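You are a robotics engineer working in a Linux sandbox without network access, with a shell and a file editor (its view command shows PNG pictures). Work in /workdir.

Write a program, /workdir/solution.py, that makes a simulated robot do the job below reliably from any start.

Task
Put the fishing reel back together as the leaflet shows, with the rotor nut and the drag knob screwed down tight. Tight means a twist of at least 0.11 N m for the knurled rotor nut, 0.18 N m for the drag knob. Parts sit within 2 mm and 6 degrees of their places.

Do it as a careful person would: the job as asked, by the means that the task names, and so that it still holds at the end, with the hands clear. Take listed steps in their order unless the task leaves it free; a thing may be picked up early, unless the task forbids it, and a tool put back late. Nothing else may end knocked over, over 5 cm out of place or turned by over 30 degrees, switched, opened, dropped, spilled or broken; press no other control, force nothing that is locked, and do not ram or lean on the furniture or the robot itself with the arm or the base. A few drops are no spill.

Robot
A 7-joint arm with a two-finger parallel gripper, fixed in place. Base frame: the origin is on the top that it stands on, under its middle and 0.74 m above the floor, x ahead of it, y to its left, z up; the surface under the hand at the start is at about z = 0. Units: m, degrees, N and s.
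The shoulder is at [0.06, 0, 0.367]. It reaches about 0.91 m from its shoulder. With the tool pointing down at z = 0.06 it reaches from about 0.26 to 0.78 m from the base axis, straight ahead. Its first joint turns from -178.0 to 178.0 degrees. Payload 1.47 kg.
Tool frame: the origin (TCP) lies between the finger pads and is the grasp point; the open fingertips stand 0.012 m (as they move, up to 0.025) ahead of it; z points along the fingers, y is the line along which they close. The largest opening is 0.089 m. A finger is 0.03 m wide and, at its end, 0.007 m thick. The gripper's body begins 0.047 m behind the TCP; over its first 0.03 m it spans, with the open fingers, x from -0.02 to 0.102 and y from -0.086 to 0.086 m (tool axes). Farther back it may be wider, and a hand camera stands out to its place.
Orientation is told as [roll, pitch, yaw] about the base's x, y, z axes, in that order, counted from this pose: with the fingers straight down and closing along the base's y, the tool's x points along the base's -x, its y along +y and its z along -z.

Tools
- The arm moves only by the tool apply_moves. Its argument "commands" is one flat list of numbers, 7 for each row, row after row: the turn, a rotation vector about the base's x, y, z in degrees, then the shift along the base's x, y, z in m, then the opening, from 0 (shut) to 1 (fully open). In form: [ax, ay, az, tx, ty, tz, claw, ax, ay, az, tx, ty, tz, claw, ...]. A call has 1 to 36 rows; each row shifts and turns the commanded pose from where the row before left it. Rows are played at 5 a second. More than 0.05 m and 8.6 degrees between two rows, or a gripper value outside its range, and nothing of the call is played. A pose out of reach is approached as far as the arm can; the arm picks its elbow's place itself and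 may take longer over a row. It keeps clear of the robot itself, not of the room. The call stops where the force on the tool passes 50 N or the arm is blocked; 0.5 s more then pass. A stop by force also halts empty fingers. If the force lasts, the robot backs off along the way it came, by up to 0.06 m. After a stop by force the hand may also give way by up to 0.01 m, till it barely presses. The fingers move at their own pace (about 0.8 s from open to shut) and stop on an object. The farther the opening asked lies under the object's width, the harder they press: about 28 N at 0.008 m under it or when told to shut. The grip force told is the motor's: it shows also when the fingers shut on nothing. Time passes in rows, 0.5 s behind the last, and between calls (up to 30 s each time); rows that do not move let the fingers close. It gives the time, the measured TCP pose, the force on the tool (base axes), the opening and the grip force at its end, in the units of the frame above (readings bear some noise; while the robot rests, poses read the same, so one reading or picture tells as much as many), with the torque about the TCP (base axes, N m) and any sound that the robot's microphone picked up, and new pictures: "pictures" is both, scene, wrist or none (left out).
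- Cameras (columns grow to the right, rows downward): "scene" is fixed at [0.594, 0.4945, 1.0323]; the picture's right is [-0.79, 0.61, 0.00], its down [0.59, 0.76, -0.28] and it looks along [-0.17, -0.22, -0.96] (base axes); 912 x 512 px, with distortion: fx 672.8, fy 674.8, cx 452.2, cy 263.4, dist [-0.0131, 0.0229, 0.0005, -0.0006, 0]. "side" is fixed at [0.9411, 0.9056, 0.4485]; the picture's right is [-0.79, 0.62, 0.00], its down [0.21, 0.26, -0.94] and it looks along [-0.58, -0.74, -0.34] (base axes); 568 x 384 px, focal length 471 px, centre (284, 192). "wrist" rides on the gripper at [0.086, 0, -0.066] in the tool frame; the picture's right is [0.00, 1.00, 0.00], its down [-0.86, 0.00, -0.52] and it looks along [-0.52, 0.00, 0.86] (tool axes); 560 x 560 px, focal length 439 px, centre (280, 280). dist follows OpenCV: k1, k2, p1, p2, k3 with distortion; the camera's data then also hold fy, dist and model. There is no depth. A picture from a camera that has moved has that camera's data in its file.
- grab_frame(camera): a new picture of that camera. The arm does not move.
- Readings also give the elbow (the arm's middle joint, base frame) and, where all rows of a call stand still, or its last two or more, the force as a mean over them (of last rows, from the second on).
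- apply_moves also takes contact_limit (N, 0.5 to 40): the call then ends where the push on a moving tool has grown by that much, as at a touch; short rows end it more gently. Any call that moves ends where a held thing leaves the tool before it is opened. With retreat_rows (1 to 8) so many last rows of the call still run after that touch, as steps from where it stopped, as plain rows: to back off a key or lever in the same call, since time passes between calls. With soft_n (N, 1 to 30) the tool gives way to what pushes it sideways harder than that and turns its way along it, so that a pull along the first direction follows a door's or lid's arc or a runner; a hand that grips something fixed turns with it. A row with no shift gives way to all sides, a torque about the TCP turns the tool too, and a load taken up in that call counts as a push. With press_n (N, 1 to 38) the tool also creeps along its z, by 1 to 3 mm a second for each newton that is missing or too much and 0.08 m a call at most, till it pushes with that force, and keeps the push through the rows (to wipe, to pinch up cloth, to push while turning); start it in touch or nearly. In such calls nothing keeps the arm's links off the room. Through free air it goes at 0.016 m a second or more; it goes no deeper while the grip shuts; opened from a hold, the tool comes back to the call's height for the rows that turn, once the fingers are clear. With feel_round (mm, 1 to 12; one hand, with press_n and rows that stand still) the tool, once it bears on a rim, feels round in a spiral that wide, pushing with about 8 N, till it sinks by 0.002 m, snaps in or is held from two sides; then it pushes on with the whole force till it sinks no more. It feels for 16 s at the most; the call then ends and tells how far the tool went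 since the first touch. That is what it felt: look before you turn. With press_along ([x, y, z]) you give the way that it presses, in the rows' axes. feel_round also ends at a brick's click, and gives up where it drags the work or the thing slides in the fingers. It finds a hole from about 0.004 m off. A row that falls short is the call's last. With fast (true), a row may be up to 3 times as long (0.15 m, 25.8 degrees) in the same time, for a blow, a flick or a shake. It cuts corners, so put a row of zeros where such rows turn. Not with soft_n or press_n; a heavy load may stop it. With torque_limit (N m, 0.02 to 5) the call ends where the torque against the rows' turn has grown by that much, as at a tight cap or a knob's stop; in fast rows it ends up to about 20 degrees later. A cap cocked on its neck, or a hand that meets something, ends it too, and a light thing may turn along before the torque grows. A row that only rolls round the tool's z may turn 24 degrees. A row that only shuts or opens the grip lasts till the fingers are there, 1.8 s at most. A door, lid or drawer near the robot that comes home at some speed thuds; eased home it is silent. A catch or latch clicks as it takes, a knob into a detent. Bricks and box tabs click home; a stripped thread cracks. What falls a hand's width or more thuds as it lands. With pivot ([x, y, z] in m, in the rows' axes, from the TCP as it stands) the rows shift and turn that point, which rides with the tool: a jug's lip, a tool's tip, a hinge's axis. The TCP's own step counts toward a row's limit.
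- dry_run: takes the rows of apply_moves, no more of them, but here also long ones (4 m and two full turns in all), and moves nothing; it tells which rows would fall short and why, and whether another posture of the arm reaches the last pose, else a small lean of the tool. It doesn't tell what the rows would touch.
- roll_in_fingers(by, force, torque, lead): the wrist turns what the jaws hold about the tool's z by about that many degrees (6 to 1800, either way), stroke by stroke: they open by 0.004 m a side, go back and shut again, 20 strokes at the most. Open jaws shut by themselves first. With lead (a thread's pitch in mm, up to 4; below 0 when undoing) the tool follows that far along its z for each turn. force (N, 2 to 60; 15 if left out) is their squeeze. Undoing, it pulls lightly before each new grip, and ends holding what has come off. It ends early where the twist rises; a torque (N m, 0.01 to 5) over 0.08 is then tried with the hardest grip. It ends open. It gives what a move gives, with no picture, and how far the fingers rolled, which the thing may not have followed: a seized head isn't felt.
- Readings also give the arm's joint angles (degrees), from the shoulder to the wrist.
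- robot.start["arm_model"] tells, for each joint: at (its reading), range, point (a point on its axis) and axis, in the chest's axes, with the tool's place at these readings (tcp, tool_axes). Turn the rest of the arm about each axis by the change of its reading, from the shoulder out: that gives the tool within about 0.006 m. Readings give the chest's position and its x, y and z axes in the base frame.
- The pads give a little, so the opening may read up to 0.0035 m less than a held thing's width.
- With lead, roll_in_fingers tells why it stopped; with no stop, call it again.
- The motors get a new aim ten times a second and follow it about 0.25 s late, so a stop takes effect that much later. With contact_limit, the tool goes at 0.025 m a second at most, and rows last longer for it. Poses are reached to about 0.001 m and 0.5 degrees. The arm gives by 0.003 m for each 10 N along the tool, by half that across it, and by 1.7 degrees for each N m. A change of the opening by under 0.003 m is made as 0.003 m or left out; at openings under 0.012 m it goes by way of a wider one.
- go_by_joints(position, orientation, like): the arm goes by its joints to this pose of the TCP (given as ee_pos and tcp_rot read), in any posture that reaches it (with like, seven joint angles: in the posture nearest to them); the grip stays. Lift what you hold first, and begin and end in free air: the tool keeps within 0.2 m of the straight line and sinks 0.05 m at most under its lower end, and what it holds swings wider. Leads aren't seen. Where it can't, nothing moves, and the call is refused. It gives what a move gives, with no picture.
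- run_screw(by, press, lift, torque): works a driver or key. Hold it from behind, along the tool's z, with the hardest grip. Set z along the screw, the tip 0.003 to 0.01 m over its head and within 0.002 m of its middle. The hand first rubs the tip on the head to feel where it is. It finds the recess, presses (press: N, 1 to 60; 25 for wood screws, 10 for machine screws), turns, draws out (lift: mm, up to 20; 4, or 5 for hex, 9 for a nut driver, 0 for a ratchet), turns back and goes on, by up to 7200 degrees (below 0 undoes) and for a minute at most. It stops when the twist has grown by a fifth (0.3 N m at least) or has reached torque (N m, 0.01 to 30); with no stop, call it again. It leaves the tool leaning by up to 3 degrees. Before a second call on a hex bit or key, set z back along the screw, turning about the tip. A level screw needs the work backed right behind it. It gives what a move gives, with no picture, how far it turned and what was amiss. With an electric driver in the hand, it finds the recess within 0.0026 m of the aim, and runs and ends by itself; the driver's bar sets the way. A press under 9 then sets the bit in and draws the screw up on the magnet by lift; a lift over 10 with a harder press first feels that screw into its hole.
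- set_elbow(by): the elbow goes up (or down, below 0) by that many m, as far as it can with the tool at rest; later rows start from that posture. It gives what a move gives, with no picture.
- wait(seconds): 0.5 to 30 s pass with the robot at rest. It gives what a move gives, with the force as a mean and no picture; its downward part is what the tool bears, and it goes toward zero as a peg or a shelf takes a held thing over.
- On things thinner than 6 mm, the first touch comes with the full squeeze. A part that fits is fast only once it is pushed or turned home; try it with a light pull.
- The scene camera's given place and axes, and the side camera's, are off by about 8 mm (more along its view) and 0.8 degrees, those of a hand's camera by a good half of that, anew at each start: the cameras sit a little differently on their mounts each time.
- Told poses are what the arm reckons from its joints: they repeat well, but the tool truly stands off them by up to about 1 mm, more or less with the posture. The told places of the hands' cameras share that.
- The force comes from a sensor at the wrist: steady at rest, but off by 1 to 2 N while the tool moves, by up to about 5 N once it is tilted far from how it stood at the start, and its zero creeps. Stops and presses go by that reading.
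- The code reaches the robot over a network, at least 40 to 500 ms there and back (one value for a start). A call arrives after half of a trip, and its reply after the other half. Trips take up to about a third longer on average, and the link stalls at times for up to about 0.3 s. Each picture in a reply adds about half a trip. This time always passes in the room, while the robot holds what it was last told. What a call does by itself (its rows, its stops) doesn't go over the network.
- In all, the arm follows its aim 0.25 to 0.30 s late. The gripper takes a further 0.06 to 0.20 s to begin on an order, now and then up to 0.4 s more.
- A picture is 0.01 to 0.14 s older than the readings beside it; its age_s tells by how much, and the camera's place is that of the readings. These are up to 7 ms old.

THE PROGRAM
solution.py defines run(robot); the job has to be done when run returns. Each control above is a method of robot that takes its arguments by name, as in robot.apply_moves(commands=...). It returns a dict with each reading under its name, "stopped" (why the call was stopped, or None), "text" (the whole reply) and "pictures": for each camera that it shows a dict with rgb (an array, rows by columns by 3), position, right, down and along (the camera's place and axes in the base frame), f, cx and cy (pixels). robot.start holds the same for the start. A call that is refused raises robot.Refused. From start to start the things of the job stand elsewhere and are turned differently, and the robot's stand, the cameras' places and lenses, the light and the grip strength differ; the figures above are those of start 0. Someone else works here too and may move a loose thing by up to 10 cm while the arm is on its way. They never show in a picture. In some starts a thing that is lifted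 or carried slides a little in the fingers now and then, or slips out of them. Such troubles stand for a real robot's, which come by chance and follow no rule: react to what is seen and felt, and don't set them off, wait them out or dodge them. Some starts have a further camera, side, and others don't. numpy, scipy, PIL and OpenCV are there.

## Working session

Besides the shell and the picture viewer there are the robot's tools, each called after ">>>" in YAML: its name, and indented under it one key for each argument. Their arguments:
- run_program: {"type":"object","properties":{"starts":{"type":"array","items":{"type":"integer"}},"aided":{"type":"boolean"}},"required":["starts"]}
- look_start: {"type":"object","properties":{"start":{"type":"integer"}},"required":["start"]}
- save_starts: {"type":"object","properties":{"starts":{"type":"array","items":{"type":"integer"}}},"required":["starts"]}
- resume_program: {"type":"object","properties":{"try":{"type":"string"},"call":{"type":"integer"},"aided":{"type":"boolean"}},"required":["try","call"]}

Start 0 reads:
time_s: 0.0
ee_pos: [0.4561, -0.0787, 0.3517]
tcp_rot: [0.0, 0.0, 0.0]
force: [0.0, 0.0, 0.0]
torque: [0.0, 0.0, 0.0]
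gripper_width: 0.0889
gripper_force: 0.1
joint angles: [-98.3, -50.5, 65.1, 123.4, 44.6, 85.5, 131.2]
elbow: [0.138, 0.2031, 0.571]
chest position: [0.0, 0.0, 0.367]
chest axes: [[1.0, 0.0, 0.0], [0.0, 1.0, 0.0], [0.0, 0.0, 1.0]]
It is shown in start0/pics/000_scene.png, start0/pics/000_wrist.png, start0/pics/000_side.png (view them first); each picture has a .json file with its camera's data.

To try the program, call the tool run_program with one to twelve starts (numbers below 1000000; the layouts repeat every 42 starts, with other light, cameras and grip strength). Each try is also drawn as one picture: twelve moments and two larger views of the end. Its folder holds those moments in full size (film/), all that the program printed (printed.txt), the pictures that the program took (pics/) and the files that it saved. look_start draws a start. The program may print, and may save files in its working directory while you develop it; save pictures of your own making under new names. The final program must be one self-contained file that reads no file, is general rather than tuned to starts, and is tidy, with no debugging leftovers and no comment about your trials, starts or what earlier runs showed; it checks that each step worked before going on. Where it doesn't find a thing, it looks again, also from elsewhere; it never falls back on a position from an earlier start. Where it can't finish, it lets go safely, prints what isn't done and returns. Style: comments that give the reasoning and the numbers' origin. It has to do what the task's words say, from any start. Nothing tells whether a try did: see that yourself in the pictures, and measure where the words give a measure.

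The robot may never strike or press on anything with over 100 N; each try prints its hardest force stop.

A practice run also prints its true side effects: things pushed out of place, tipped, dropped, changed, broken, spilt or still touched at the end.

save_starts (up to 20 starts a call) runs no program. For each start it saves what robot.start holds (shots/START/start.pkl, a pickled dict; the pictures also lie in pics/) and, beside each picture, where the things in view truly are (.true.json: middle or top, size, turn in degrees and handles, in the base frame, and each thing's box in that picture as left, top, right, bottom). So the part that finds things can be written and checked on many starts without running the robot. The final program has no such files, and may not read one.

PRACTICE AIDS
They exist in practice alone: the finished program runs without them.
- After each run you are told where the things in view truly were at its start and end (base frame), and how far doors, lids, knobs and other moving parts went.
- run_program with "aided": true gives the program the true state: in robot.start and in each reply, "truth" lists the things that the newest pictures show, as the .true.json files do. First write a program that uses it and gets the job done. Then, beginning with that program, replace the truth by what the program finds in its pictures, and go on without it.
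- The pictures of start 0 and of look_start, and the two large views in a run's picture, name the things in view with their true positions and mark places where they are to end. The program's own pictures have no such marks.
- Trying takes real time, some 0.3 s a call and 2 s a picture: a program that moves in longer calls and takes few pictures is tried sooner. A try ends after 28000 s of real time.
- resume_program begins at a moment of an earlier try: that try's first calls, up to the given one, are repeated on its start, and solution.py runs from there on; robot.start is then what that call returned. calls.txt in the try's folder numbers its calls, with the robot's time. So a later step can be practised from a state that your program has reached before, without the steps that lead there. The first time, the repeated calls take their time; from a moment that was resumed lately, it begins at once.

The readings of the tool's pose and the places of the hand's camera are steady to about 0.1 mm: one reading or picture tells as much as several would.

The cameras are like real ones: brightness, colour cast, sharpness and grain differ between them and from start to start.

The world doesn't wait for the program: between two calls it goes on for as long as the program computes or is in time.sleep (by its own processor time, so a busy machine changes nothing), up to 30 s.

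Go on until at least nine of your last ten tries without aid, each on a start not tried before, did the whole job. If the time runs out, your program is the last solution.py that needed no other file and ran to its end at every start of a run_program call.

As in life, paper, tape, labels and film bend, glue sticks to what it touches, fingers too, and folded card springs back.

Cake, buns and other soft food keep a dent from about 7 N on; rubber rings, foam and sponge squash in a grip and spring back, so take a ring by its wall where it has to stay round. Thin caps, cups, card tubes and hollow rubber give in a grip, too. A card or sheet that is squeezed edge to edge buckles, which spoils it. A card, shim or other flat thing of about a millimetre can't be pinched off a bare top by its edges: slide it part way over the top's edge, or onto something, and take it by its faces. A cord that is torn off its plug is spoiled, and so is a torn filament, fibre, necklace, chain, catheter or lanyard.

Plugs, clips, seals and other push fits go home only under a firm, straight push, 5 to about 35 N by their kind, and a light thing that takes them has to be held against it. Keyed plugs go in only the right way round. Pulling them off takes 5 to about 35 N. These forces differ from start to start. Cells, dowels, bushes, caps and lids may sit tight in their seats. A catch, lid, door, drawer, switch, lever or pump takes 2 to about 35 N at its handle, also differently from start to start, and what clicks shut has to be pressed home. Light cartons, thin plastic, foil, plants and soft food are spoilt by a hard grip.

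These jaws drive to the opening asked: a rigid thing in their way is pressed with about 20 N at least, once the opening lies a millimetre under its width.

```bash
cd /workdir && ls -laR . | head -50 && cat start0/pics/*.json; nproc; free -g; python3 -V; python3 -c "import cv2, scipy, numpy; print(cv2.__version__, scipy.__version__, numpy.__version__)"
```

```text
.:
total 16
drwxr-xr-x  4 agent agent 4096 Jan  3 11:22 .
drwxr-xr-x 22 root  root  4096 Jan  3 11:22 ..
drwxr-xr-x  2 agent agent 4096 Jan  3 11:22 pics
drwxr-xr-x  3 agent agent 4096 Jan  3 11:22 start0

./pics:
total 8
drwxr-xr-x 2 agent agent 4096 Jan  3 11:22 .
drwxr-xr-x 4 agent agent 4096 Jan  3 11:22 ..

./start0:
total 12
drwxr-xr-x 3 agent agent 4096 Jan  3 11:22 .
drwxr-xr-x 4 agent agent 4096 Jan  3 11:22 ..
drwxr-xr-x 2 agent agent 4096 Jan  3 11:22 pics

./start0/pics:
total 1400
drwxr-xr-x 2 agent agent   4096 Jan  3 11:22 .
drwxr-xr-x 3 agent agent   4096 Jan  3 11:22 ..
-rw-r--r-- 1 agent agent    276 Jan  1  1970 000_scene.json
-rw-r--r-- 1 agent agent 549048 Jan  1  1970 000_scene.png
-rw-r--r-- 1 agent agent    196 Jan  1  1970 000_side.json
-rw-r--r-- 1 agent agent 358210 Jan  1  1970 000_side.png
-rw-r--r-- 1 agent agent    196 Jan  1  1970 000_wrist.json
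-rw-r--r-- 1 agent agent 498574 Jan  1  1970 000_wrist.png
{"position": [0.594, 0.4945, 1.0323], "right": [-0.7924, 0.6101, 0.0], "down": [0.5862, 0.7614, -0.2767], "along": [-0.1688, -0.2193, -0.9609], "f": 672.8, "cx": 452.2, "cy": 263.4, "fy": 674.8, "dist": [-0.0131, 0.0229, 0.0005, -0.0006, 0], "model": "radial", "age_s": 0.092}{"position": [0.9411, 0.9056, 0.4485], "right": [-0.785, 0.6196, 0.0], "down": [0.209, 0.2648, -0.9414], "along": [-0.5832, -0.7389, -0.3374], "f": 470.9, "cx": 284.0, "cy": 192.0, "age_s": 0.068}{"position": [0.3706, -0.0787, 0.4166], "right": [0.0002, 1.0, 0.0003], "down": [0.8561, -0.0003, 0.5168], "along": [0.5168, 0.0001, -0.8561], "f": 438.8, "cx": 280.0, "cy": 280.0, "age_s": 0.036}2
               total        used        free      shared  buff/cache   available
Mem:               3           0           3           0           0           3
Swap:              0           0           0
Python 3.13.15
4.12.0 1.16.1 2.3.5
```

View /workdir/start0/pics/000_scene.png

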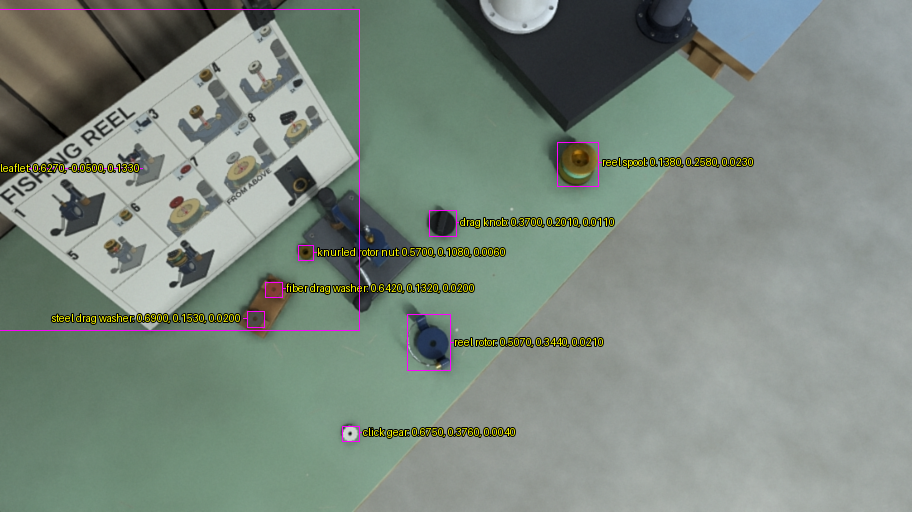

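View /workdir/start0/pics/000_wrist.png

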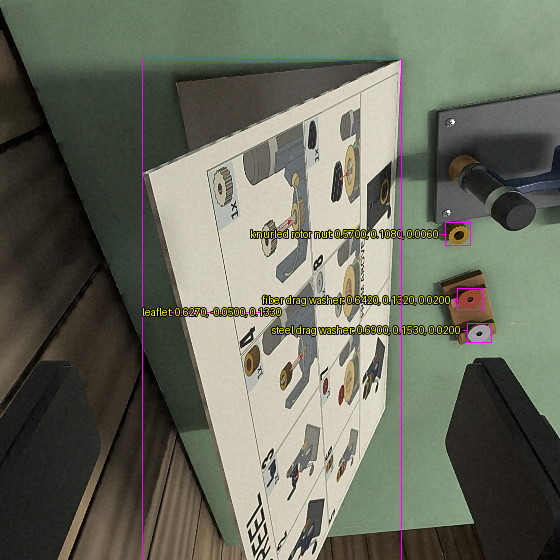

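View /workdir/start0/pics/000_side.png

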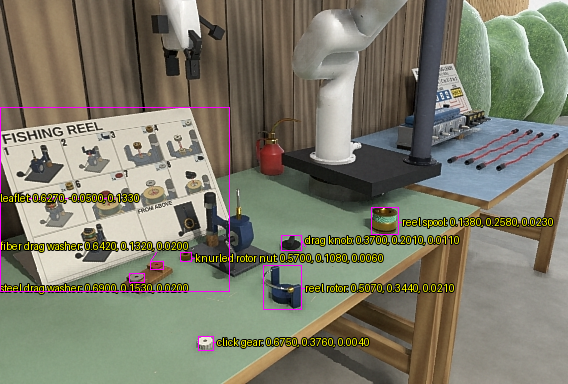

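>>> save_starts:
  starts: [0,1,2,3,4,5,6,7,8,9,10,11,12,13,14,15,16,17,18,19]

```text
shots/0: start.pkl, pics/000_scene.true.json, pics/000_wrist.true.json, pics/000_side.true.json
shots/1: start.pkl, pics/000_scene.true.json, pics/000_wrist.true.json, pics/000_side.true.json
shots/2: start.pkl, pics/000_scene.true.json, pics/000_wrist.true.json, pics/000_side.true.json
shots/3: start.pkl, pics/000_scene.true.json, pics/000_wrist.true.json, pics/000_side.true.json
shots/4: start.pkl, pics/000_scene.true.json, pics/000_wrist.true.json, pics/000_side.true.json
shots/5: start.pkl, pics/000_scene.true.json, pics/000_wrist.true.json, pics/000_side.true.json
shots/6: start.pkl, pics/000_scene.true.json, pics/000_wrist.true.json, pics/000_side.true.json
shots/7: start.pkl, pics/000_scene.true.json, pics/000_wrist.true.json, pics/000_side.true.json
shots/8: start.pkl, pics/000_scene.true.json, pics/000_wrist.true.json, pics/000_side.true.json
shots/9: start.pkl, pics/000_scene.true.json, pics/000_wrist.true.json, pics/000_side.true.json
shots/10: start.pkl, pics/000_scene.true.json, pics/000_wrist.true.json, pics/000_side.true.json
shots/11: start.pkl, pics/000_scene.true.json, pics/000_wrist.true.json, pics/000_side.true.json
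shots/12: start.pkl, pics/000_scene.true.json, pics/000_wrist.true.json, pics/000_side.true.json
shots/13: start.pkl, pics/000_scene.true.json, pics/000_wrist.true.json, pics/000_side.true.json
shots/14: start.pkl, pics/000_scene.true.json, pics/000_wrist.true.json, pics/000_side.true.json
shots/15: start.pkl, pics/000_scene.true.json, pics/000_wrist.true.json, pics/000_side.true.json
shots/16: start.pkl, pics/000_scene.true.json, pics/000_wrist.true.json, pics/000_side.true.json
shots/17: start.pkl, pics/000_scene.true.json, pics/000_wrist.true.json, pics/000_side.true.json
shots/18: start.pkl, pics/000_scene.true.json, pics/000_wrist.true.json, pics/000_side.true.json
shots/19: start.pkl, pics/000_scene.true.json, pics/000_wrist.true.json, pics/000_side.true.json
```

>>> look_start:
  start: 1

```text
time_s: 0.0
ee_pos: [0.4304, 0.0525, 0.3925]
tcp_rot: [0.0, 0.0, 0.0]
force: [0.0, 0.0, 0.0]
torque: [0.0, 0.0, 0.0]
gripper_width: 0.0888
gripper_force: 0.0
joint angles: [83.3, -44.6, -54.7, 124.0, -35.1, 86.4, -139.4]
elbow: [0.081, -0.1879, 0.5969]
chest position: [0.0, 0.0, 0.367]
chest axes: [[1.0, 0.0, 0.0], [0.0, 1.0, 0.0], [0.0, 0.0, 1.0]]
pictures: runs/002_start1/pics/000_scene.png, runs/002_start1/pics/000_wrist.png, runs/002_start1/pics/000_side.png
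```

>>> save_starts:
  starts: [20,21,22,23,24,25,26,27,28,29,30,31,32,33,34,35,36,37,38,39]

```text
shots/20: start.pkl, pics/000_scene.true.json, pics/000_wrist.true.json, pics/000_side.true.json
shots/21: start.pkl, pics/000_scene.true.json, pics/000_wrist.true.json, pics/000_side.true.json
shots/22: start.pkl, pics/000_scene.true.json, pics/000_wrist.true.json, pics/000_side.true.json
shots/23: start.pkl, pics/000_scene.true.json, pics/000_wrist.true.json, pics/000_side.true.json
shots/24: start.pkl, pics/000_scene.true.json, pics/000_wrist.true.json, pics/000_side.true.json
shots/25: start.pkl, pics/000_scene.true.json, pics/000_wrist.true.json, pics/000_side.true.json
shots/26: start.pkl, pics/000_scene.true.json, pics/000_wrist.true.json, pics/000_side.true.json
shots/27: start.pkl, pics/000_scene.true.json, pics/000_wrist.true.json, pics/000_side.true.json
shots/28: start.pkl, pics/000_scene.true.json, pics/000_wrist.true.json, pics/000_side.true.json
shots/29: start.pkl, pics/000_scene.true.json, pics/000_wrist.true.json, pics/000_side.true.json
shots/30: start.pkl, pics/000_scene.true.json, pics/000_wrist.true.json, pics/000_side.true.json
shots/31: start.pkl, pics/000_scene.true.json, pics/000_wrist.true.json, pics/000_side.true.json
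shots/32: start.pkl, pics/000_scene.true.json, pics/000_wrist.true.json, pics/000_side.true.json
shots/33: start.pkl, pics/000_scene.true.json, pics/000_wrist.true.json, pics/000_side.true.json
shots/34: start.pkl, pics/000_scene.true.json, pics/000_wrist.true.json, pics/000_side.true.json
shots/35: start.pkl, pics/000_scene.true.json, pics/000_wrist.true.json, pics/000_side.true.json
shots/36: start.pkl, pics/000_scene.true.json, pics/000_wrist.true.json, pics/000_side.true.json
shots/37: start.pkl, pics/000_scene.true.json, pics/000_wrist.true.json, pics/000_side.true.json
shots/38: start.pkl, pics/000_scene.true.json, pics/000_wrist.true.json, pics/000_side.true.json
shots/39: start.pkl, pics/000_scene.true.json, pics/000_wrist.true.json, pics/000_side.true.json
```

```bash
cd /workdir && ls -R shots/0; cat shots/0/pics/000_scene.true.json; echo; python3 -c "
import pickle
d=pickle.load(open('shots/0/start.pkl','rb'))
for k,v in d.items():
    if k=='pictures':
        for c,p in v.items(): print(c,{a:(b if a!='rgb' else b.shape) for a,b in p.items()})
    else: print(k,v)
"
```

```text
shots/0:
pics
start.pkl

shots/0/pics:
000_scene.json
000_scene.png
000_scene.true.json
000_side.json
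000_side.png
000_side.true.json
000_wrist.json
000_wrist.png
000_wrist.true.json
{"time_s": 0.0, "things": [{"name": "reel rotor", "centre": [0.507, 0.344, 0.021], "size": [0.082, 0.062, 0.043], "yaw": 81.0, "tilt": 0, "foot_top_z": [0.0, 0.043], "box": [407, 314, 450, 370]}, {"name": "click gear", "centre": [0.675, 0.376, 0.004], "size": [0.022, 0.022, 0.008], "yaw": 101.0, "tilt": 0, "foot_top_z": [0.0, 0.008], "box": [342, 426, 359, 441]}, {"name": "reel spool", "centre": [0.138, 0.258, 0.023], "size": [0.058, 0.058, 0.045], "yaw": -60.0, "tilt": 0, "foot_top_z": [0.0, 0.045], "box": [557, 142, 598, 186]}, {"name": "fiber drag washer", "centre": [0.642, 0.132, 0.02], "size": [0.025, 0.025, 0.003], "yaw": -156.0, "tilt": 0, "foot_top_z": [0.018, 0.021], "box": [265, 282, 282, 297]}, {"name": "steel drag washer", "centre": [0.69, 0.153, 0.02], "size": [0.025, 0.025, 0.003], "yaw": -156.0, "tilt": 0, "foot_top_z": [0.018, 0.021], "box": [247, 311, 264, 327]}, {"name": "knurled rotor nut", "centre": [0.57, 0.108, 0.006], "size": [0.021, 0.021, 0.011], "yaw": -123.0, "tilt": 0, "foot_top_z": [0.0, 0.011], "box": [298, 245, 313, 260]}, {"name": "drag knob", "centre": [0.37, 0.201, 0.011], "size": [0.042, 0.042, 0.022], "yaw": 40.0, "tilt": 0, "foot_top_z": [0.0, 0.022], "box": [429, 210, 456, 236]}, {"name": "leaflet", "centre": [0.627, -0.05, 0.133], "size": [0.42, 0.193, 0.265], "yaw": -175.0, "tilt": 0, "foot_top_z": [0.0, 0.265], "box": [-17, 9, 359, 330]}]}
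stopped None
text time_s: 0.0
ee_pos: [0.4561, -0.0787, 0.3517]
tcp_rot: [0.0, 0.0, 0.0]
force: [0.0, 0.0, 0.0]
torque: [0.0, 0.0, 0.0]
gripper_width: 0.0889
gripper_force: 0.1
joint angles: [-98.3, -50.5, 65.1, 123.4, 44.6, 85.5, 131.2]
elbow: [0.138, 0.2031, 0.571]
chest position: [0.0, 0.0, 0.367]
chest axes: [[1.0, 0.0, 0.0], [0.0, 1.0, 0.0], [0.0, 0.0, 1.0]]
time_s 0.0
ee_pos [0.4561, -0.0787, 0.3517]
tcp_rot [0.0, 0.0, 0.0]
force [0.0, 0.0, 0.0]
torque [0.0, 0.0, 0.0]
gripper_width 0.0889
gripper_force 0.1
joint angles [-98.3, -50.5, 65.1, 123.4, 44.6, 85.5, 131.2]
elbow [0.138, 0.2031, 0.571]
chest position [0.0, 0.0, 0.367]
chest axes [[1.0, 0.0, 0.0], [0.0, 1.0, 0.0], [0.0, 0.0, 1.0]]
scene {'position': array([0.594 , 0.4945, 1.0323]), 'right': array([-0.7924,  0.6101,  0.    ]), 'down': array([ 0.5862,  0.7614, -0.2767]), 'along': array([-0.1688, -0.2193, -0.9609]), 'f': 672.8, 'cx': 452.2, 'cy': 263.4, 'fy': 674.8, 'dist': array([-0.0131,  0.0229,  0.0005, -0.0006,  0.    ]), 'model': 'radial', 'age_s': 0.092, 'rgb': (512, 912, 3)}
wrist {'position': array([ 0.3706, -0.0787,  0.4166]), 'right': array([2.e-04, 1.e+00, 3.e-04]), 'down': array([ 8.561e-01, -3.000e-04,  5.168e-01]), 'along': array([ 5.168e-01,  1.000e-04, -8.561e-01]), 'f': 438.8, 'cx': 280.0, 'cy': 280.0, 'age_s': 0.036, 'rgb': (560, 560, 3)}
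side {'position': array([0.9411, 0.9056, 0.4485]), 'right': array([-0.785 ,  0.6196,  0.    ]), 'down': array([ 0.209 ,  0.2648, -0.9414]), 'along': array([-0.5832, -0.7389, -0.3374]), 'f': 470.9, 'cx': 284.0, 'cy': 192.0, 'age_s': 0.068, 'rgb': (384, 568, 3)}
arm_model {'at': [-98.25, -50.45, 65.1, 123.4, 44.56, 85.46, 131.15], 'range': [[-175.0, 175.0], [-116.0, 118.0], [-175.0, 175.0], [-3.0, 181.0], [-175.0, 175.0], [-95.0, 178.0], [-175.0, 175.0]], 'point': [[0.06, 0.0, 0.0], [0.06, 0.0, 0.0], [0.0924, 0.2236, 0.1866], [0.1375, 0.2028, 0.2036], [0.4061, -0.0216, 0.2315], [0.4061, -0.0216, 0.2315], [0.4562, -0.0788, 0.1344]], 'axis': [[0.0, 0.0, 1.0], [0.9896, -0.1436, 0.0], [0.1107, 0.7631, 0.6367], [0.4996, 0.5111, -0.6994], [0.6563, -0.7503, -0.0795], [0.7527, 0.6584, 0.0001], [-0.0001, 0.0003, -1.0]], 'slides': [False, False, False, False, False, False, False], 'tcp': [0.4562, -0.0788, -0.0154], 'tool_axes': [[-1.0, -0.0004, 0.0001], [-0.0004, 1.0, 0.0003], [-0.0001, 0.0003, -1.0]]}
```

View /workdir/runs/002_start1/pics/000_scene.png

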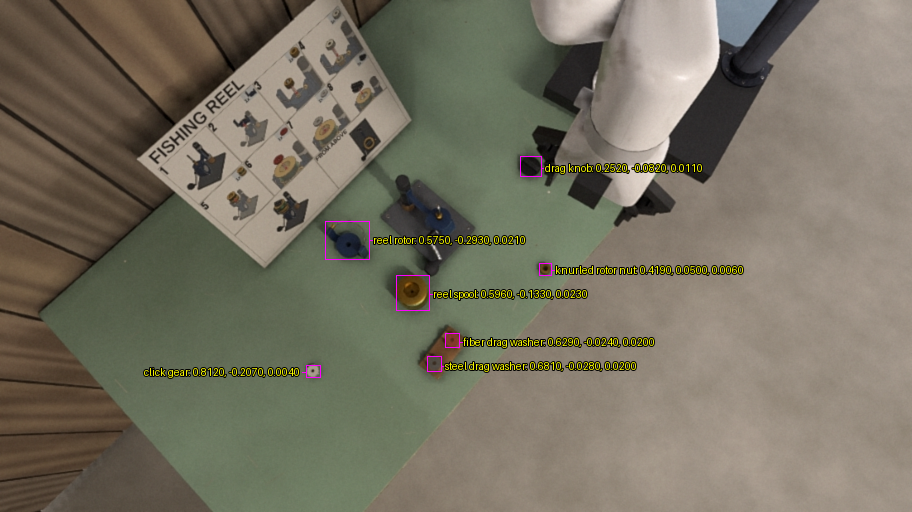

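View /workdir/runs/002_start1/pics/000_wrist.png

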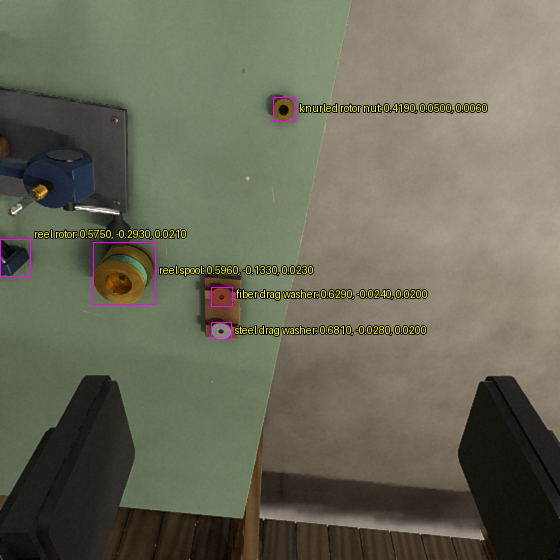

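>>> save_starts:
  starts: [40,41,42,43,44,45,46,47,48,49,50,51,52,53,54,55,56,57,58,59]

```text
shots/40: start.pkl, pics/000_scene.true.json, pics/000_wrist.true.json, pics/000_side.true.json
shots/41: start.pkl, pics/000_scene.true.json, pics/000_wrist.true.json, pics/000_side.true.json
shots/42: start.pkl, pics/000_scene.true.json, pics/000_wrist.true.json, pics/000_side.true.json
shots/43: start.pkl, pics/000_scene.true.json, pics/000_wrist.true.json, pics/000_side.true.json
shots/44: start.pkl, pics/000_scene.true.json, pics/000_wrist.true.json, pics/000_side.true.json
shots/45: start.pkl, pics/000_scene.true.json, pics/000_wrist.true.json, pics/000_side.true.json
shots/46: start.pkl, pics/000_scene.true.json, pics/000_wrist.true.json, pics/000_side.true.json
shots/47: start.pkl, pics/000_scene.true.json, pics/000_wrist.true.json, pics/000_side.true.json
shots/48: start.pkl, pics/000_scene.true.json, pics/000_wrist.true.json, pics/000_side.true.json
shots/49: start.pkl, pics/000_scene.true.json, pics/000_wrist.true.json, pics/000_side.true.json
shots/50: start.pkl, pics/000_scene.true.json, pics/000_wrist.true.json, pics/000_side.true.json
shots/51: start.pkl, pics/000_scene.true.json, pics/000_wrist.true.json, pics/000_side.true.json
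shots/52: start.pkl, pics/000_scene.true.json, pics/000_wrist.true.json, pics/000_side.true.json
shots/53: start.pkl, pics/000_scene.true.json, pics/000_wrist.true.json, pics/000_side.true.json
shots/54: start.pkl, pics/000_scene.true.json, pics/000_wrist.true.json, pics/000_side.true.json
shots/55: start.pkl, pics/000_scene.true.json, pics/000_wrist.true.json, pics/000_side.true.json
shots/56: start.pkl, pics/000_scene.true.json, pics/000_wrist.true.json, pics/000_side.true.json
shots/57: start.pkl, pics/000_scene.true.json, pics/000_wrist.true.json, pics/000_side.true.json
shots/58: start.pkl, pics/000_scene.true.json, pics/000_wrist.true.json, pics/000_side.true.json
shots/59: start.pkl, pics/000_scene.true.json, pics/000_wrist.true.json, pics/000_side.true.json
```

```bash
cd /workdir && mkdir -p dev && cat > dev/sheet.py <<'E'
import cv2, numpy as np, sys
for k in range(0,42,12):
    ims=[]
    for s in range(k,k+12):
        im=cv2.imread(f'shots/{s}/pics/000_scene.png')
        im=cv2.resize(im,(608,341),interpolation=cv2.INTER_AREA)
        cv2.putText(im,str(s),(5,25),0,0.8,(0,0,255),2)
        ims.append(im)
    cv2.imwrite(f'dev/sheet{k}.png',np.vstack([np.hstack(ims[i:i+3]) for i in range(0,12,3)]))
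E
python3 dev/sheet.py; python3 - <<'E'
import json,pickle,numpy as np
for s in range(44):
    t={}
    for c in ('scene','wrist','side'):
        try:
            for x in json.load(open(f'/workdir/shots/{s}/pics/000_{c}.true.json'))['things']: t.setdefault(x['name'],x)
        except Exception as e: pass
    d=pickle.load(open(f'/workdir/shots/{s}/start.pkl','rb'))
    print(s, list(d['pictures']), d['ee_pos'], ' '.join(f"{n.split()[-1][:3] if 'washer' not in n else n[:3]}({x['centre'][0]:.2f},{x['centre'][1]:.2f},{x['yaw']:.0f})" for n,x in t.items()))
E
```

```text
0 ['scene', 'wrist', 'side'] [0.4561, -0.0787, 0.3517] rot(0.51,0.34,81) gea(0.68,0.38,101) spo(0.14,0.26,-60) fib(0.64,0.13,-156) ste(0.69,0.15,-156) nut(0.57,0.11,-123) kno(0.37,0.20,40) lea(0.63,-0.05,-175)
1 ['scene', 'wrist', 'side'] [0.4304, 0.0525, 0.3925] rot(0.57,-0.29,-87) gea(0.81,-0.21,85) spo(0.60,-0.13,121) fib(0.63,-0.02,176) ste(0.68,-0.03,176) nut(0.42,0.05,62) kno(0.25,-0.08,-98)
2 ['scene', 'wrist', 'side'] [0.4424, 0.0344, 0.4141] rot(0.57,0.29,163) gea(0.42,0.30,-137) spo(0.41,0.13,45) fib(0.75,0.31,-178) ste(0.81,0.31,-178) nut(0.46,0.07,111) kno(0.24,-0.06,86) lea(0.66,-0.04,-133)
3 ['scene', 'wrist', 'side'] [0.4394, -0.1456, 0.3564] rot(0.57,0.21,-21) gea(0.56,0.28,-97) spo(0.30,0.23,93) fib(0.74,0.06,151) ste(0.78,0.04,151) nut(0.22,0.07,-3) kno(0.36,0.07,-26) lea(0.58,-0.18,172)
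4 ['scene', 'wrist', 'side'] [0.4359, -0.1553, 0.3156] rot(0.53,0.19,-34) gea(0.40,0.17,-141) spo(0.34,0.09,-127) fib(0.75,0.10,-168) ste(0.80,0.12,-168) nut(0.42,0.06,-152) kno(0.42,-0.01,102) lea(0.57,-0.18,-160)
5 ['scene', 'wrist', 'side'] [0.1919, 0.3523, 0.3475] rot(0.05,0.41,168) gea(0.07,0.33,-54) spo(0.08,0.64,-65) fib(0.24,0.33,99) ste(0.25,0.28,99) nut(0.13,0.42,-173) kno(0.25,0.48,-83) was(0.24,0.30,99)
6 ['scene', 'wrist', 'side'] [0.3752, 0.1137, 0.3502] rot(0.48,0.35,57) gea(0.55,0.41,-155) spo(0.33,0.15,117) fib(0.69,0.38,-158) ste(0.74,0.40,-158) nut(0.52,0.09,-168) kno(0.28,0.08,136) lea(0.52,-0.10,-138)
7 ['scene', 'wrist', 'side'] [0.4578, -0.0678, 0.3883] rot(0.47,-0.38,135) gea(0.17,-0.26,-126) spo(0.34,-0.49,-47) fib(0.31,-0.60,140) ste(0.35,-0.64,140) nut(0.34,-0.27,-74) kno(0.39,-0.23,65)
8 ['scene', 'wrist', 'side'] [0.4619, -0.033, 0.3149] rot(0.68,-0.18,85) gea(0.45,0.06,-179) spo(0.24,0.08,-60) fib(0.66,-0.42,107) ste(0.68,-0.47,107) nut(0.34,0.04,-88) kno(0.45,-0.07,-140)
9 ['scene', 'wrist', 'side'] [0.3979, 0.3135, 0.4135] rot(0.63,0.37,-68) gea(0.55,0.18,133) spo(0.52,0.28,154) fib(0.69,0.25,169) ste(0.74,0.24,169) nut(0.32,0.08,64) kno(0.31,0.22,173)
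10 ['scene', 'wrist', 'side'] [-0.1815, 0.4835, 0.4125] rot(0.23,0.15,-84) gea(0.11,0.47,11) spo(0.03,0.42,131) fib(0.09,0.34,121) ste(0.12,0.30,121) nut(0.06,0.65,40) kno(0.15,0.64,152) lea(-0.18,0.54,98)
11 ['scene', 'wrist', 'side'] [0.4723, -0.0364, 0.4008] rot(0.61,0.19,-58) gea(0.35,-0.06,-25) spo(0.57,0.07,69) fib(0.27,0.05,16) ste(0.22,0.04,16) nut(0.64,0.10,149) kno(0.66,0.35,-77)
12 ['scene', 'wrist', 'side'] [0.3142, -0.3043, 0.3399] rot(0.29,-0.14,-6) gea(0.62,-0.15,55) spo(0.45,0.07,-140) fib(0.69,-0.21,-173) ste(0.74,-0.20,-173) nut(0.46,-0.04,4) kno(0.28,0.00,80) lea(0.26,-0.37,148)
13 ['scene', 'wrist', 'side'] [0.263, 0.4418, 0.3365] rot(0.37,0.20,38) gea(0.53,0.14,28) spo(0.53,0.62,68) fib(0.33,0.12,36) ste(0.28,0.09,36) nut(0.48,0.15,49) kno(0.62,0.31,-60) lea(0.26,0.61,49)
14 ['scene', 'wrist', 'side'] [0.4762, 0.2133, 0.3628] rot(0.61,-0.01,-46) gea(0.49,0.02,-74) spo(0.81,0.02,174) fib(0.30,0.14,25) ste(0.26,0.12,25) nut(0.70,0.17,111) kno(0.75,0.17,9) lea(0.55,0.38,-14) was(0.28,0.13,25)
15 ['scene', 'wrist', 'side'] [0.2132, -0.4764, 0.3975] rot(0.28,-0.63,121) gea(0.14,-0.37,-165) spo(0.22,-0.27,107) fib(0.19,-0.70,113) ste(0.21,-0.75,113) nut(0.18,-0.36,114) kno(0.36,-0.34,-67) lea(-0.02,-0.48,108)
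16 ['scene', 'wrist', 'side'] [0.4225, -0.2501, 0.3983] rot(0.62,0.06,-123) gea(0.69,0.16,142) spo(0.23,0.10,-164) fib(0.77,0.25,-172) ste(0.82,0.25,-172) nut(0.63,0.15,-1) kno(0.46,0.22,12) lea(0.58,-0.19,-168)
17 ['scene', 'wrist', 'side'] [0.3982, 0.0336, 0.3654] rot(0.34,0.04,106) gea(0.73,0.10,134) spo(0.39,0.22,134) fib(0.71,0.27,172) ste(0.77,0.26,172) nut(0.59,0.20,-17) kno(0.26,-0.09,0) lea(0.65,-0.18,-153)
18 ['scene', 'wrist', 'side'] [0.4585, 0.057, 0.3343] rot(0.57,-0.14,-43) gea(0.74,0.07,23) spo(0.62,-0.05,-180) fib(0.75,-0.11,176) ste(0.80,-0.12,176) nut(0.30,0.03,-118) kno(0.39,0.07,-169) lea(0.51,-0.31,168)
19 ['scene', 'wrist', 'side'] [0.4369, -0.2623, 0.4076] rot(0.48,-0.47,168) gea(0.19,-0.50,-10) spo(0.24,-0.45,145) fib(0.12,-0.31,-33) ste(0.08,-0.28,-33) nut(0.12,-0.41,57) kno(0.57,-0.54,-140) lea(0.57,-0.23,-32)
20 ['scene', 'wrist', 'side'] [0.3692, 0.1309, 0.4025] rot(0.41,-0.27,45) gea(0.41,-0.12,-25) spo(0.61,-0.23,-8) fib(0.34,-0.12,17) ste(0.29,-0.14,17) nut(0.41,-0.07,-145) kno(0.80,-0.15,84) lea(0.56,0.14,8)
21 ['scene', 'wrist', 'side'] [0.4556, 0.2773, 0.3174] rot(0.36,0.42,-119) gea(0.22,0.39,84) spo(0.23,0.75,-68) fib(0.25,0.28,61) ste(0.23,0.23,61) nut(0.12,0.62,30) kno(0.31,0.54,-50) was(0.24,0.25,61)
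22 ['scene', 'wrist', 'side'] [0.0616, 0.5202, 0.3421] rot(0.31,0.56,-177) gea(0.35,0.27,-140) spo(0.36,0.15,128) fib(0.50,0.54,-154) ste(0.55,0.57,-154) nut(0.19,0.13,112) kno(0.25,0.16,-108)
23 ['scene', 'wrist', 'side'] [0.4505, -0.1072, 0.3467] rot(0.76,-0.03,59) gea(0.45,-0.02,-47) spo(0.71,0.10,-98) fib(0.35,-0.08,40) ste(0.31,-0.11,40) nut(0.45,0.04,-41) kno(0.79,-0.12,131) was(0.33,-0.10,40)
24 ['scene', 'wrist', 'side'] [0.348, 0.159, 0.3492] rot(0.82,0.03,43) gea(0.46,0.02,-94) spo(0.26,0.07,-48) fib(0.69,-0.13,-158) ste(0.74,-0.11,-158) nut(0.39,0.04,107) kno(0.24,-0.05,-175)
25 ['scene', 'wrist', 'side'] [0.4429, 0.1578, 0.3172] rot(0.49,-0.24,99) gea(0.42,-0.04,-170) spo(0.60,-0.17,38) fib(0.27,-0.14,36) ste(0.23,-0.17,36) nut(0.41,-0.16,132) kno(0.54,0.09,62) lea(0.58,0.28,14)
26 ['scene', 'wrist', 'side'] [0.4218, 0.2881, 0.4093] rot(0.51,0.42,77) gea(0.37,0.48,-146) spo(0.22,0.28,96) fib(0.54,0.56,-156) ste(0.59,0.58,-156) nut(0.01,0.24,-138) kno(0.30,0.18,16) lea(0.67,0.19,-135)
27 ['scene', 'wrist', 'side'] [0.4134, -0.1494, 0.3599] rot(0.35,0.02,54) gea(0.55,-0.21,-6) spo(0.52,-0.12,-33) fib(0.60,-0.33,126) ste(0.63,-0.38,126) nut(0.32,-0.30,70) kno(0.27,0.14,-39) lea(0.20,-0.40,131)
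28 ['scene', 'wrist', 'side'] [0.3726, -0.0106, 0.3873] rot(0.62,0.03,96) gea(0.75,-0.08,-172) spo(0.32,-0.00,110) fib(0.78,-0.15,142) ste(0.82,-0.18,142) nut(0.29,-0.08,-91) kno(0.28,0.15,-120) lea(0.39,-0.32,180)
29 ['scene', 'wrist', 'side'] [0.3966, 0.2383, 0.386] rot(0.49,0.31,-162) gea(0.38,0.45,20) spo(0.26,0.10,174) fib(0.59,0.43,-123) ste(0.62,0.47,-123) nut(0.34,0.34,101) kno(0.28,0.31,161) lea(0.58,0.04,-149)
30 ['scene', 'wrist', 'side'] [-0.1779, 0.4712, 0.3772] rot(0.01,0.70,66) gea(0.11,0.45,84) spo(0.01,0.39,-151) fib(0.26,0.32,133) ste(0.30,0.28,133) nut(0.24,0.50,112) kno(0.22,0.73,102) lea(-0.18,0.50,98)
31 ['scene', 'wrist', 'side'] [0.4503, 0.0147, 0.398] rot(0.50,0.10,48) gea(0.35,0.20,77) spo(0.64,0.43,110) fib(0.33,0.13,68) ste(0.31,0.08,68) nut(0.60,0.33,-107) kno(0.56,0.20,165) was(0.32,0.11,68)
32 ['scene', 'wrist', 'side'] [0.483, 0.0533, 0.3546] rot(0.63,-0.29,-16) gea(0.58,-0.10,8) spo(0.17,-0.26,131) fib(0.67,-0.13,-173) ste(0.72,-0.12,-173) nut(0.56,-0.22,105) kno(0.42,-0.06,-12) was(0.69,-0.13,-173)
33 ['scene', 'wrist', 'side'] [0.1788, 0.4408, 0.3903] rot(0.31,0.60,41) gea(0.18,0.25,-77) spo(0.15,0.64,48) fib(0.25,0.30,91) ste(0.25,0.25,91) nut(0.23,0.37,-87) kno(0.09,0.77,-165) was(0.25,0.27,91)
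34 ['scene', 'wrist', 'side'] [0.4602, -0.0121, 0.3615] rot(0.31,0.44,-163) gea(0.52,0.26,82) spo(0.12,0.28,87) fib(0.57,0.45,-167) ste(0.62,0.46,-167) nut(0.17,0.21,54) kno(0.38,0.11,-51) lea(0.47,-0.05,-128)
35 ['scene', 'wrist', 'side'] [0.3747, -0.1145, 0.3971] rot(0.51,-0.42,128) gea(0.15,-0.17,-165) spo(0.29,-0.45,140) fib(0.26,-0.29,-55) ste(0.23,-0.25,-55) nut(0.22,-0.36,133) kno(0.61,-0.43,64) lea(0.53,-0.02,-30) was(0.25,-0.27,-55)
36 ['scene', 'wrist', 'side'] [0.3134, -0.2844, 0.3425] rot(0.78,0.05,52) gea(0.59,0.12,126) spo(0.66,-0.18,-145) fib(0.76,-0.13,146) ste(0.80,-0.15,146) nut(0.28,-0.09,-43) kno(0.29,0.14,-46) lea(0.39,-0.37,168)
37 ['scene', 'wrist', 'side'] [0.2623, 0.3149, 0.4013] rot(0.53,0.21,-142) gea(0.29,0.17,160) spo(0.56,0.43,-133) fib(0.37,0.10,25) ste(0.33,0.08,25) nut(0.50,0.08,-49) kno(0.66,0.54,114) lea(0.20,0.43,45)
38 ['scene', 'wrist', 'side'] [0.4722, 0.2494, 0.3865] rot(0.69,0.27,134) gea(0.64,0.10,-169) spo(0.21,0.14,89) fib(0.82,0.12,161) ste(0.87,0.10,161) nut(0.47,0.29,-167) kno(0.34,0.23,-169)
39 ['scene', 'wrist', 'side'] [0.5326, -0.0438, 0.3412] rot(0.58,-0.28,-176) gea(0.42,-0.33,71) spo(0.71,-0.16,-157) fib(0.22,-0.24,-21) ste(0.17,-0.22,-21) nut(0.48,-0.35,-35) kno(0.70,-0.27,-106) lea(0.58,0.18,1)
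40 ['scene', 'wrist', 'side'] [0.4388, -0.0191, 0.3254] rot(0.45,0.44,-21) gea(0.56,0.17,141) spo(0.29,0.41,37) fib(0.61,0.46,-128) ste(0.64,0.50,-128) nut(0.26,0.09,89) kno(0.28,0.18,-143) lea(0.69,0.09,-136)
41 ['scene', 'wrist', 'side'] [0.4322, -0.2537, 0.3656] rot(0.28,0.10,-100) gea(0.49,-0.17,-50) spo(0.85,0.11,-51) fib(0.29,-0.10,28) ste(0.24,-0.12,28) nut(0.61,0.07,-127) kno(0.70,0.04,104) was(0.27,-0.11,28)
42 ['scene', 'wrist', 'side'] [0.1115, 0.342, 0.3657] rot(0.51,0.34,81) gea(0.68,0.38,101) spo(0.14,0.26,-60) fib(0.64,0.13,-156) ste(0.69,0.15,-156) nut(0.57,0.11,-123) kno(0.37,0.20,40)
43 ['scene', 'wrist', 'side'] [0.365, 0.1716, 0.3793] rot(0.57,-0.29,-87) gea(0.81,-0.21,85) spo(0.60,-0.13,121) fib(0.63,-0.02,176) ste(0.68,-0.03,176) nut(0.42,0.05,62) kno(0.25,-0.08,-98)
```

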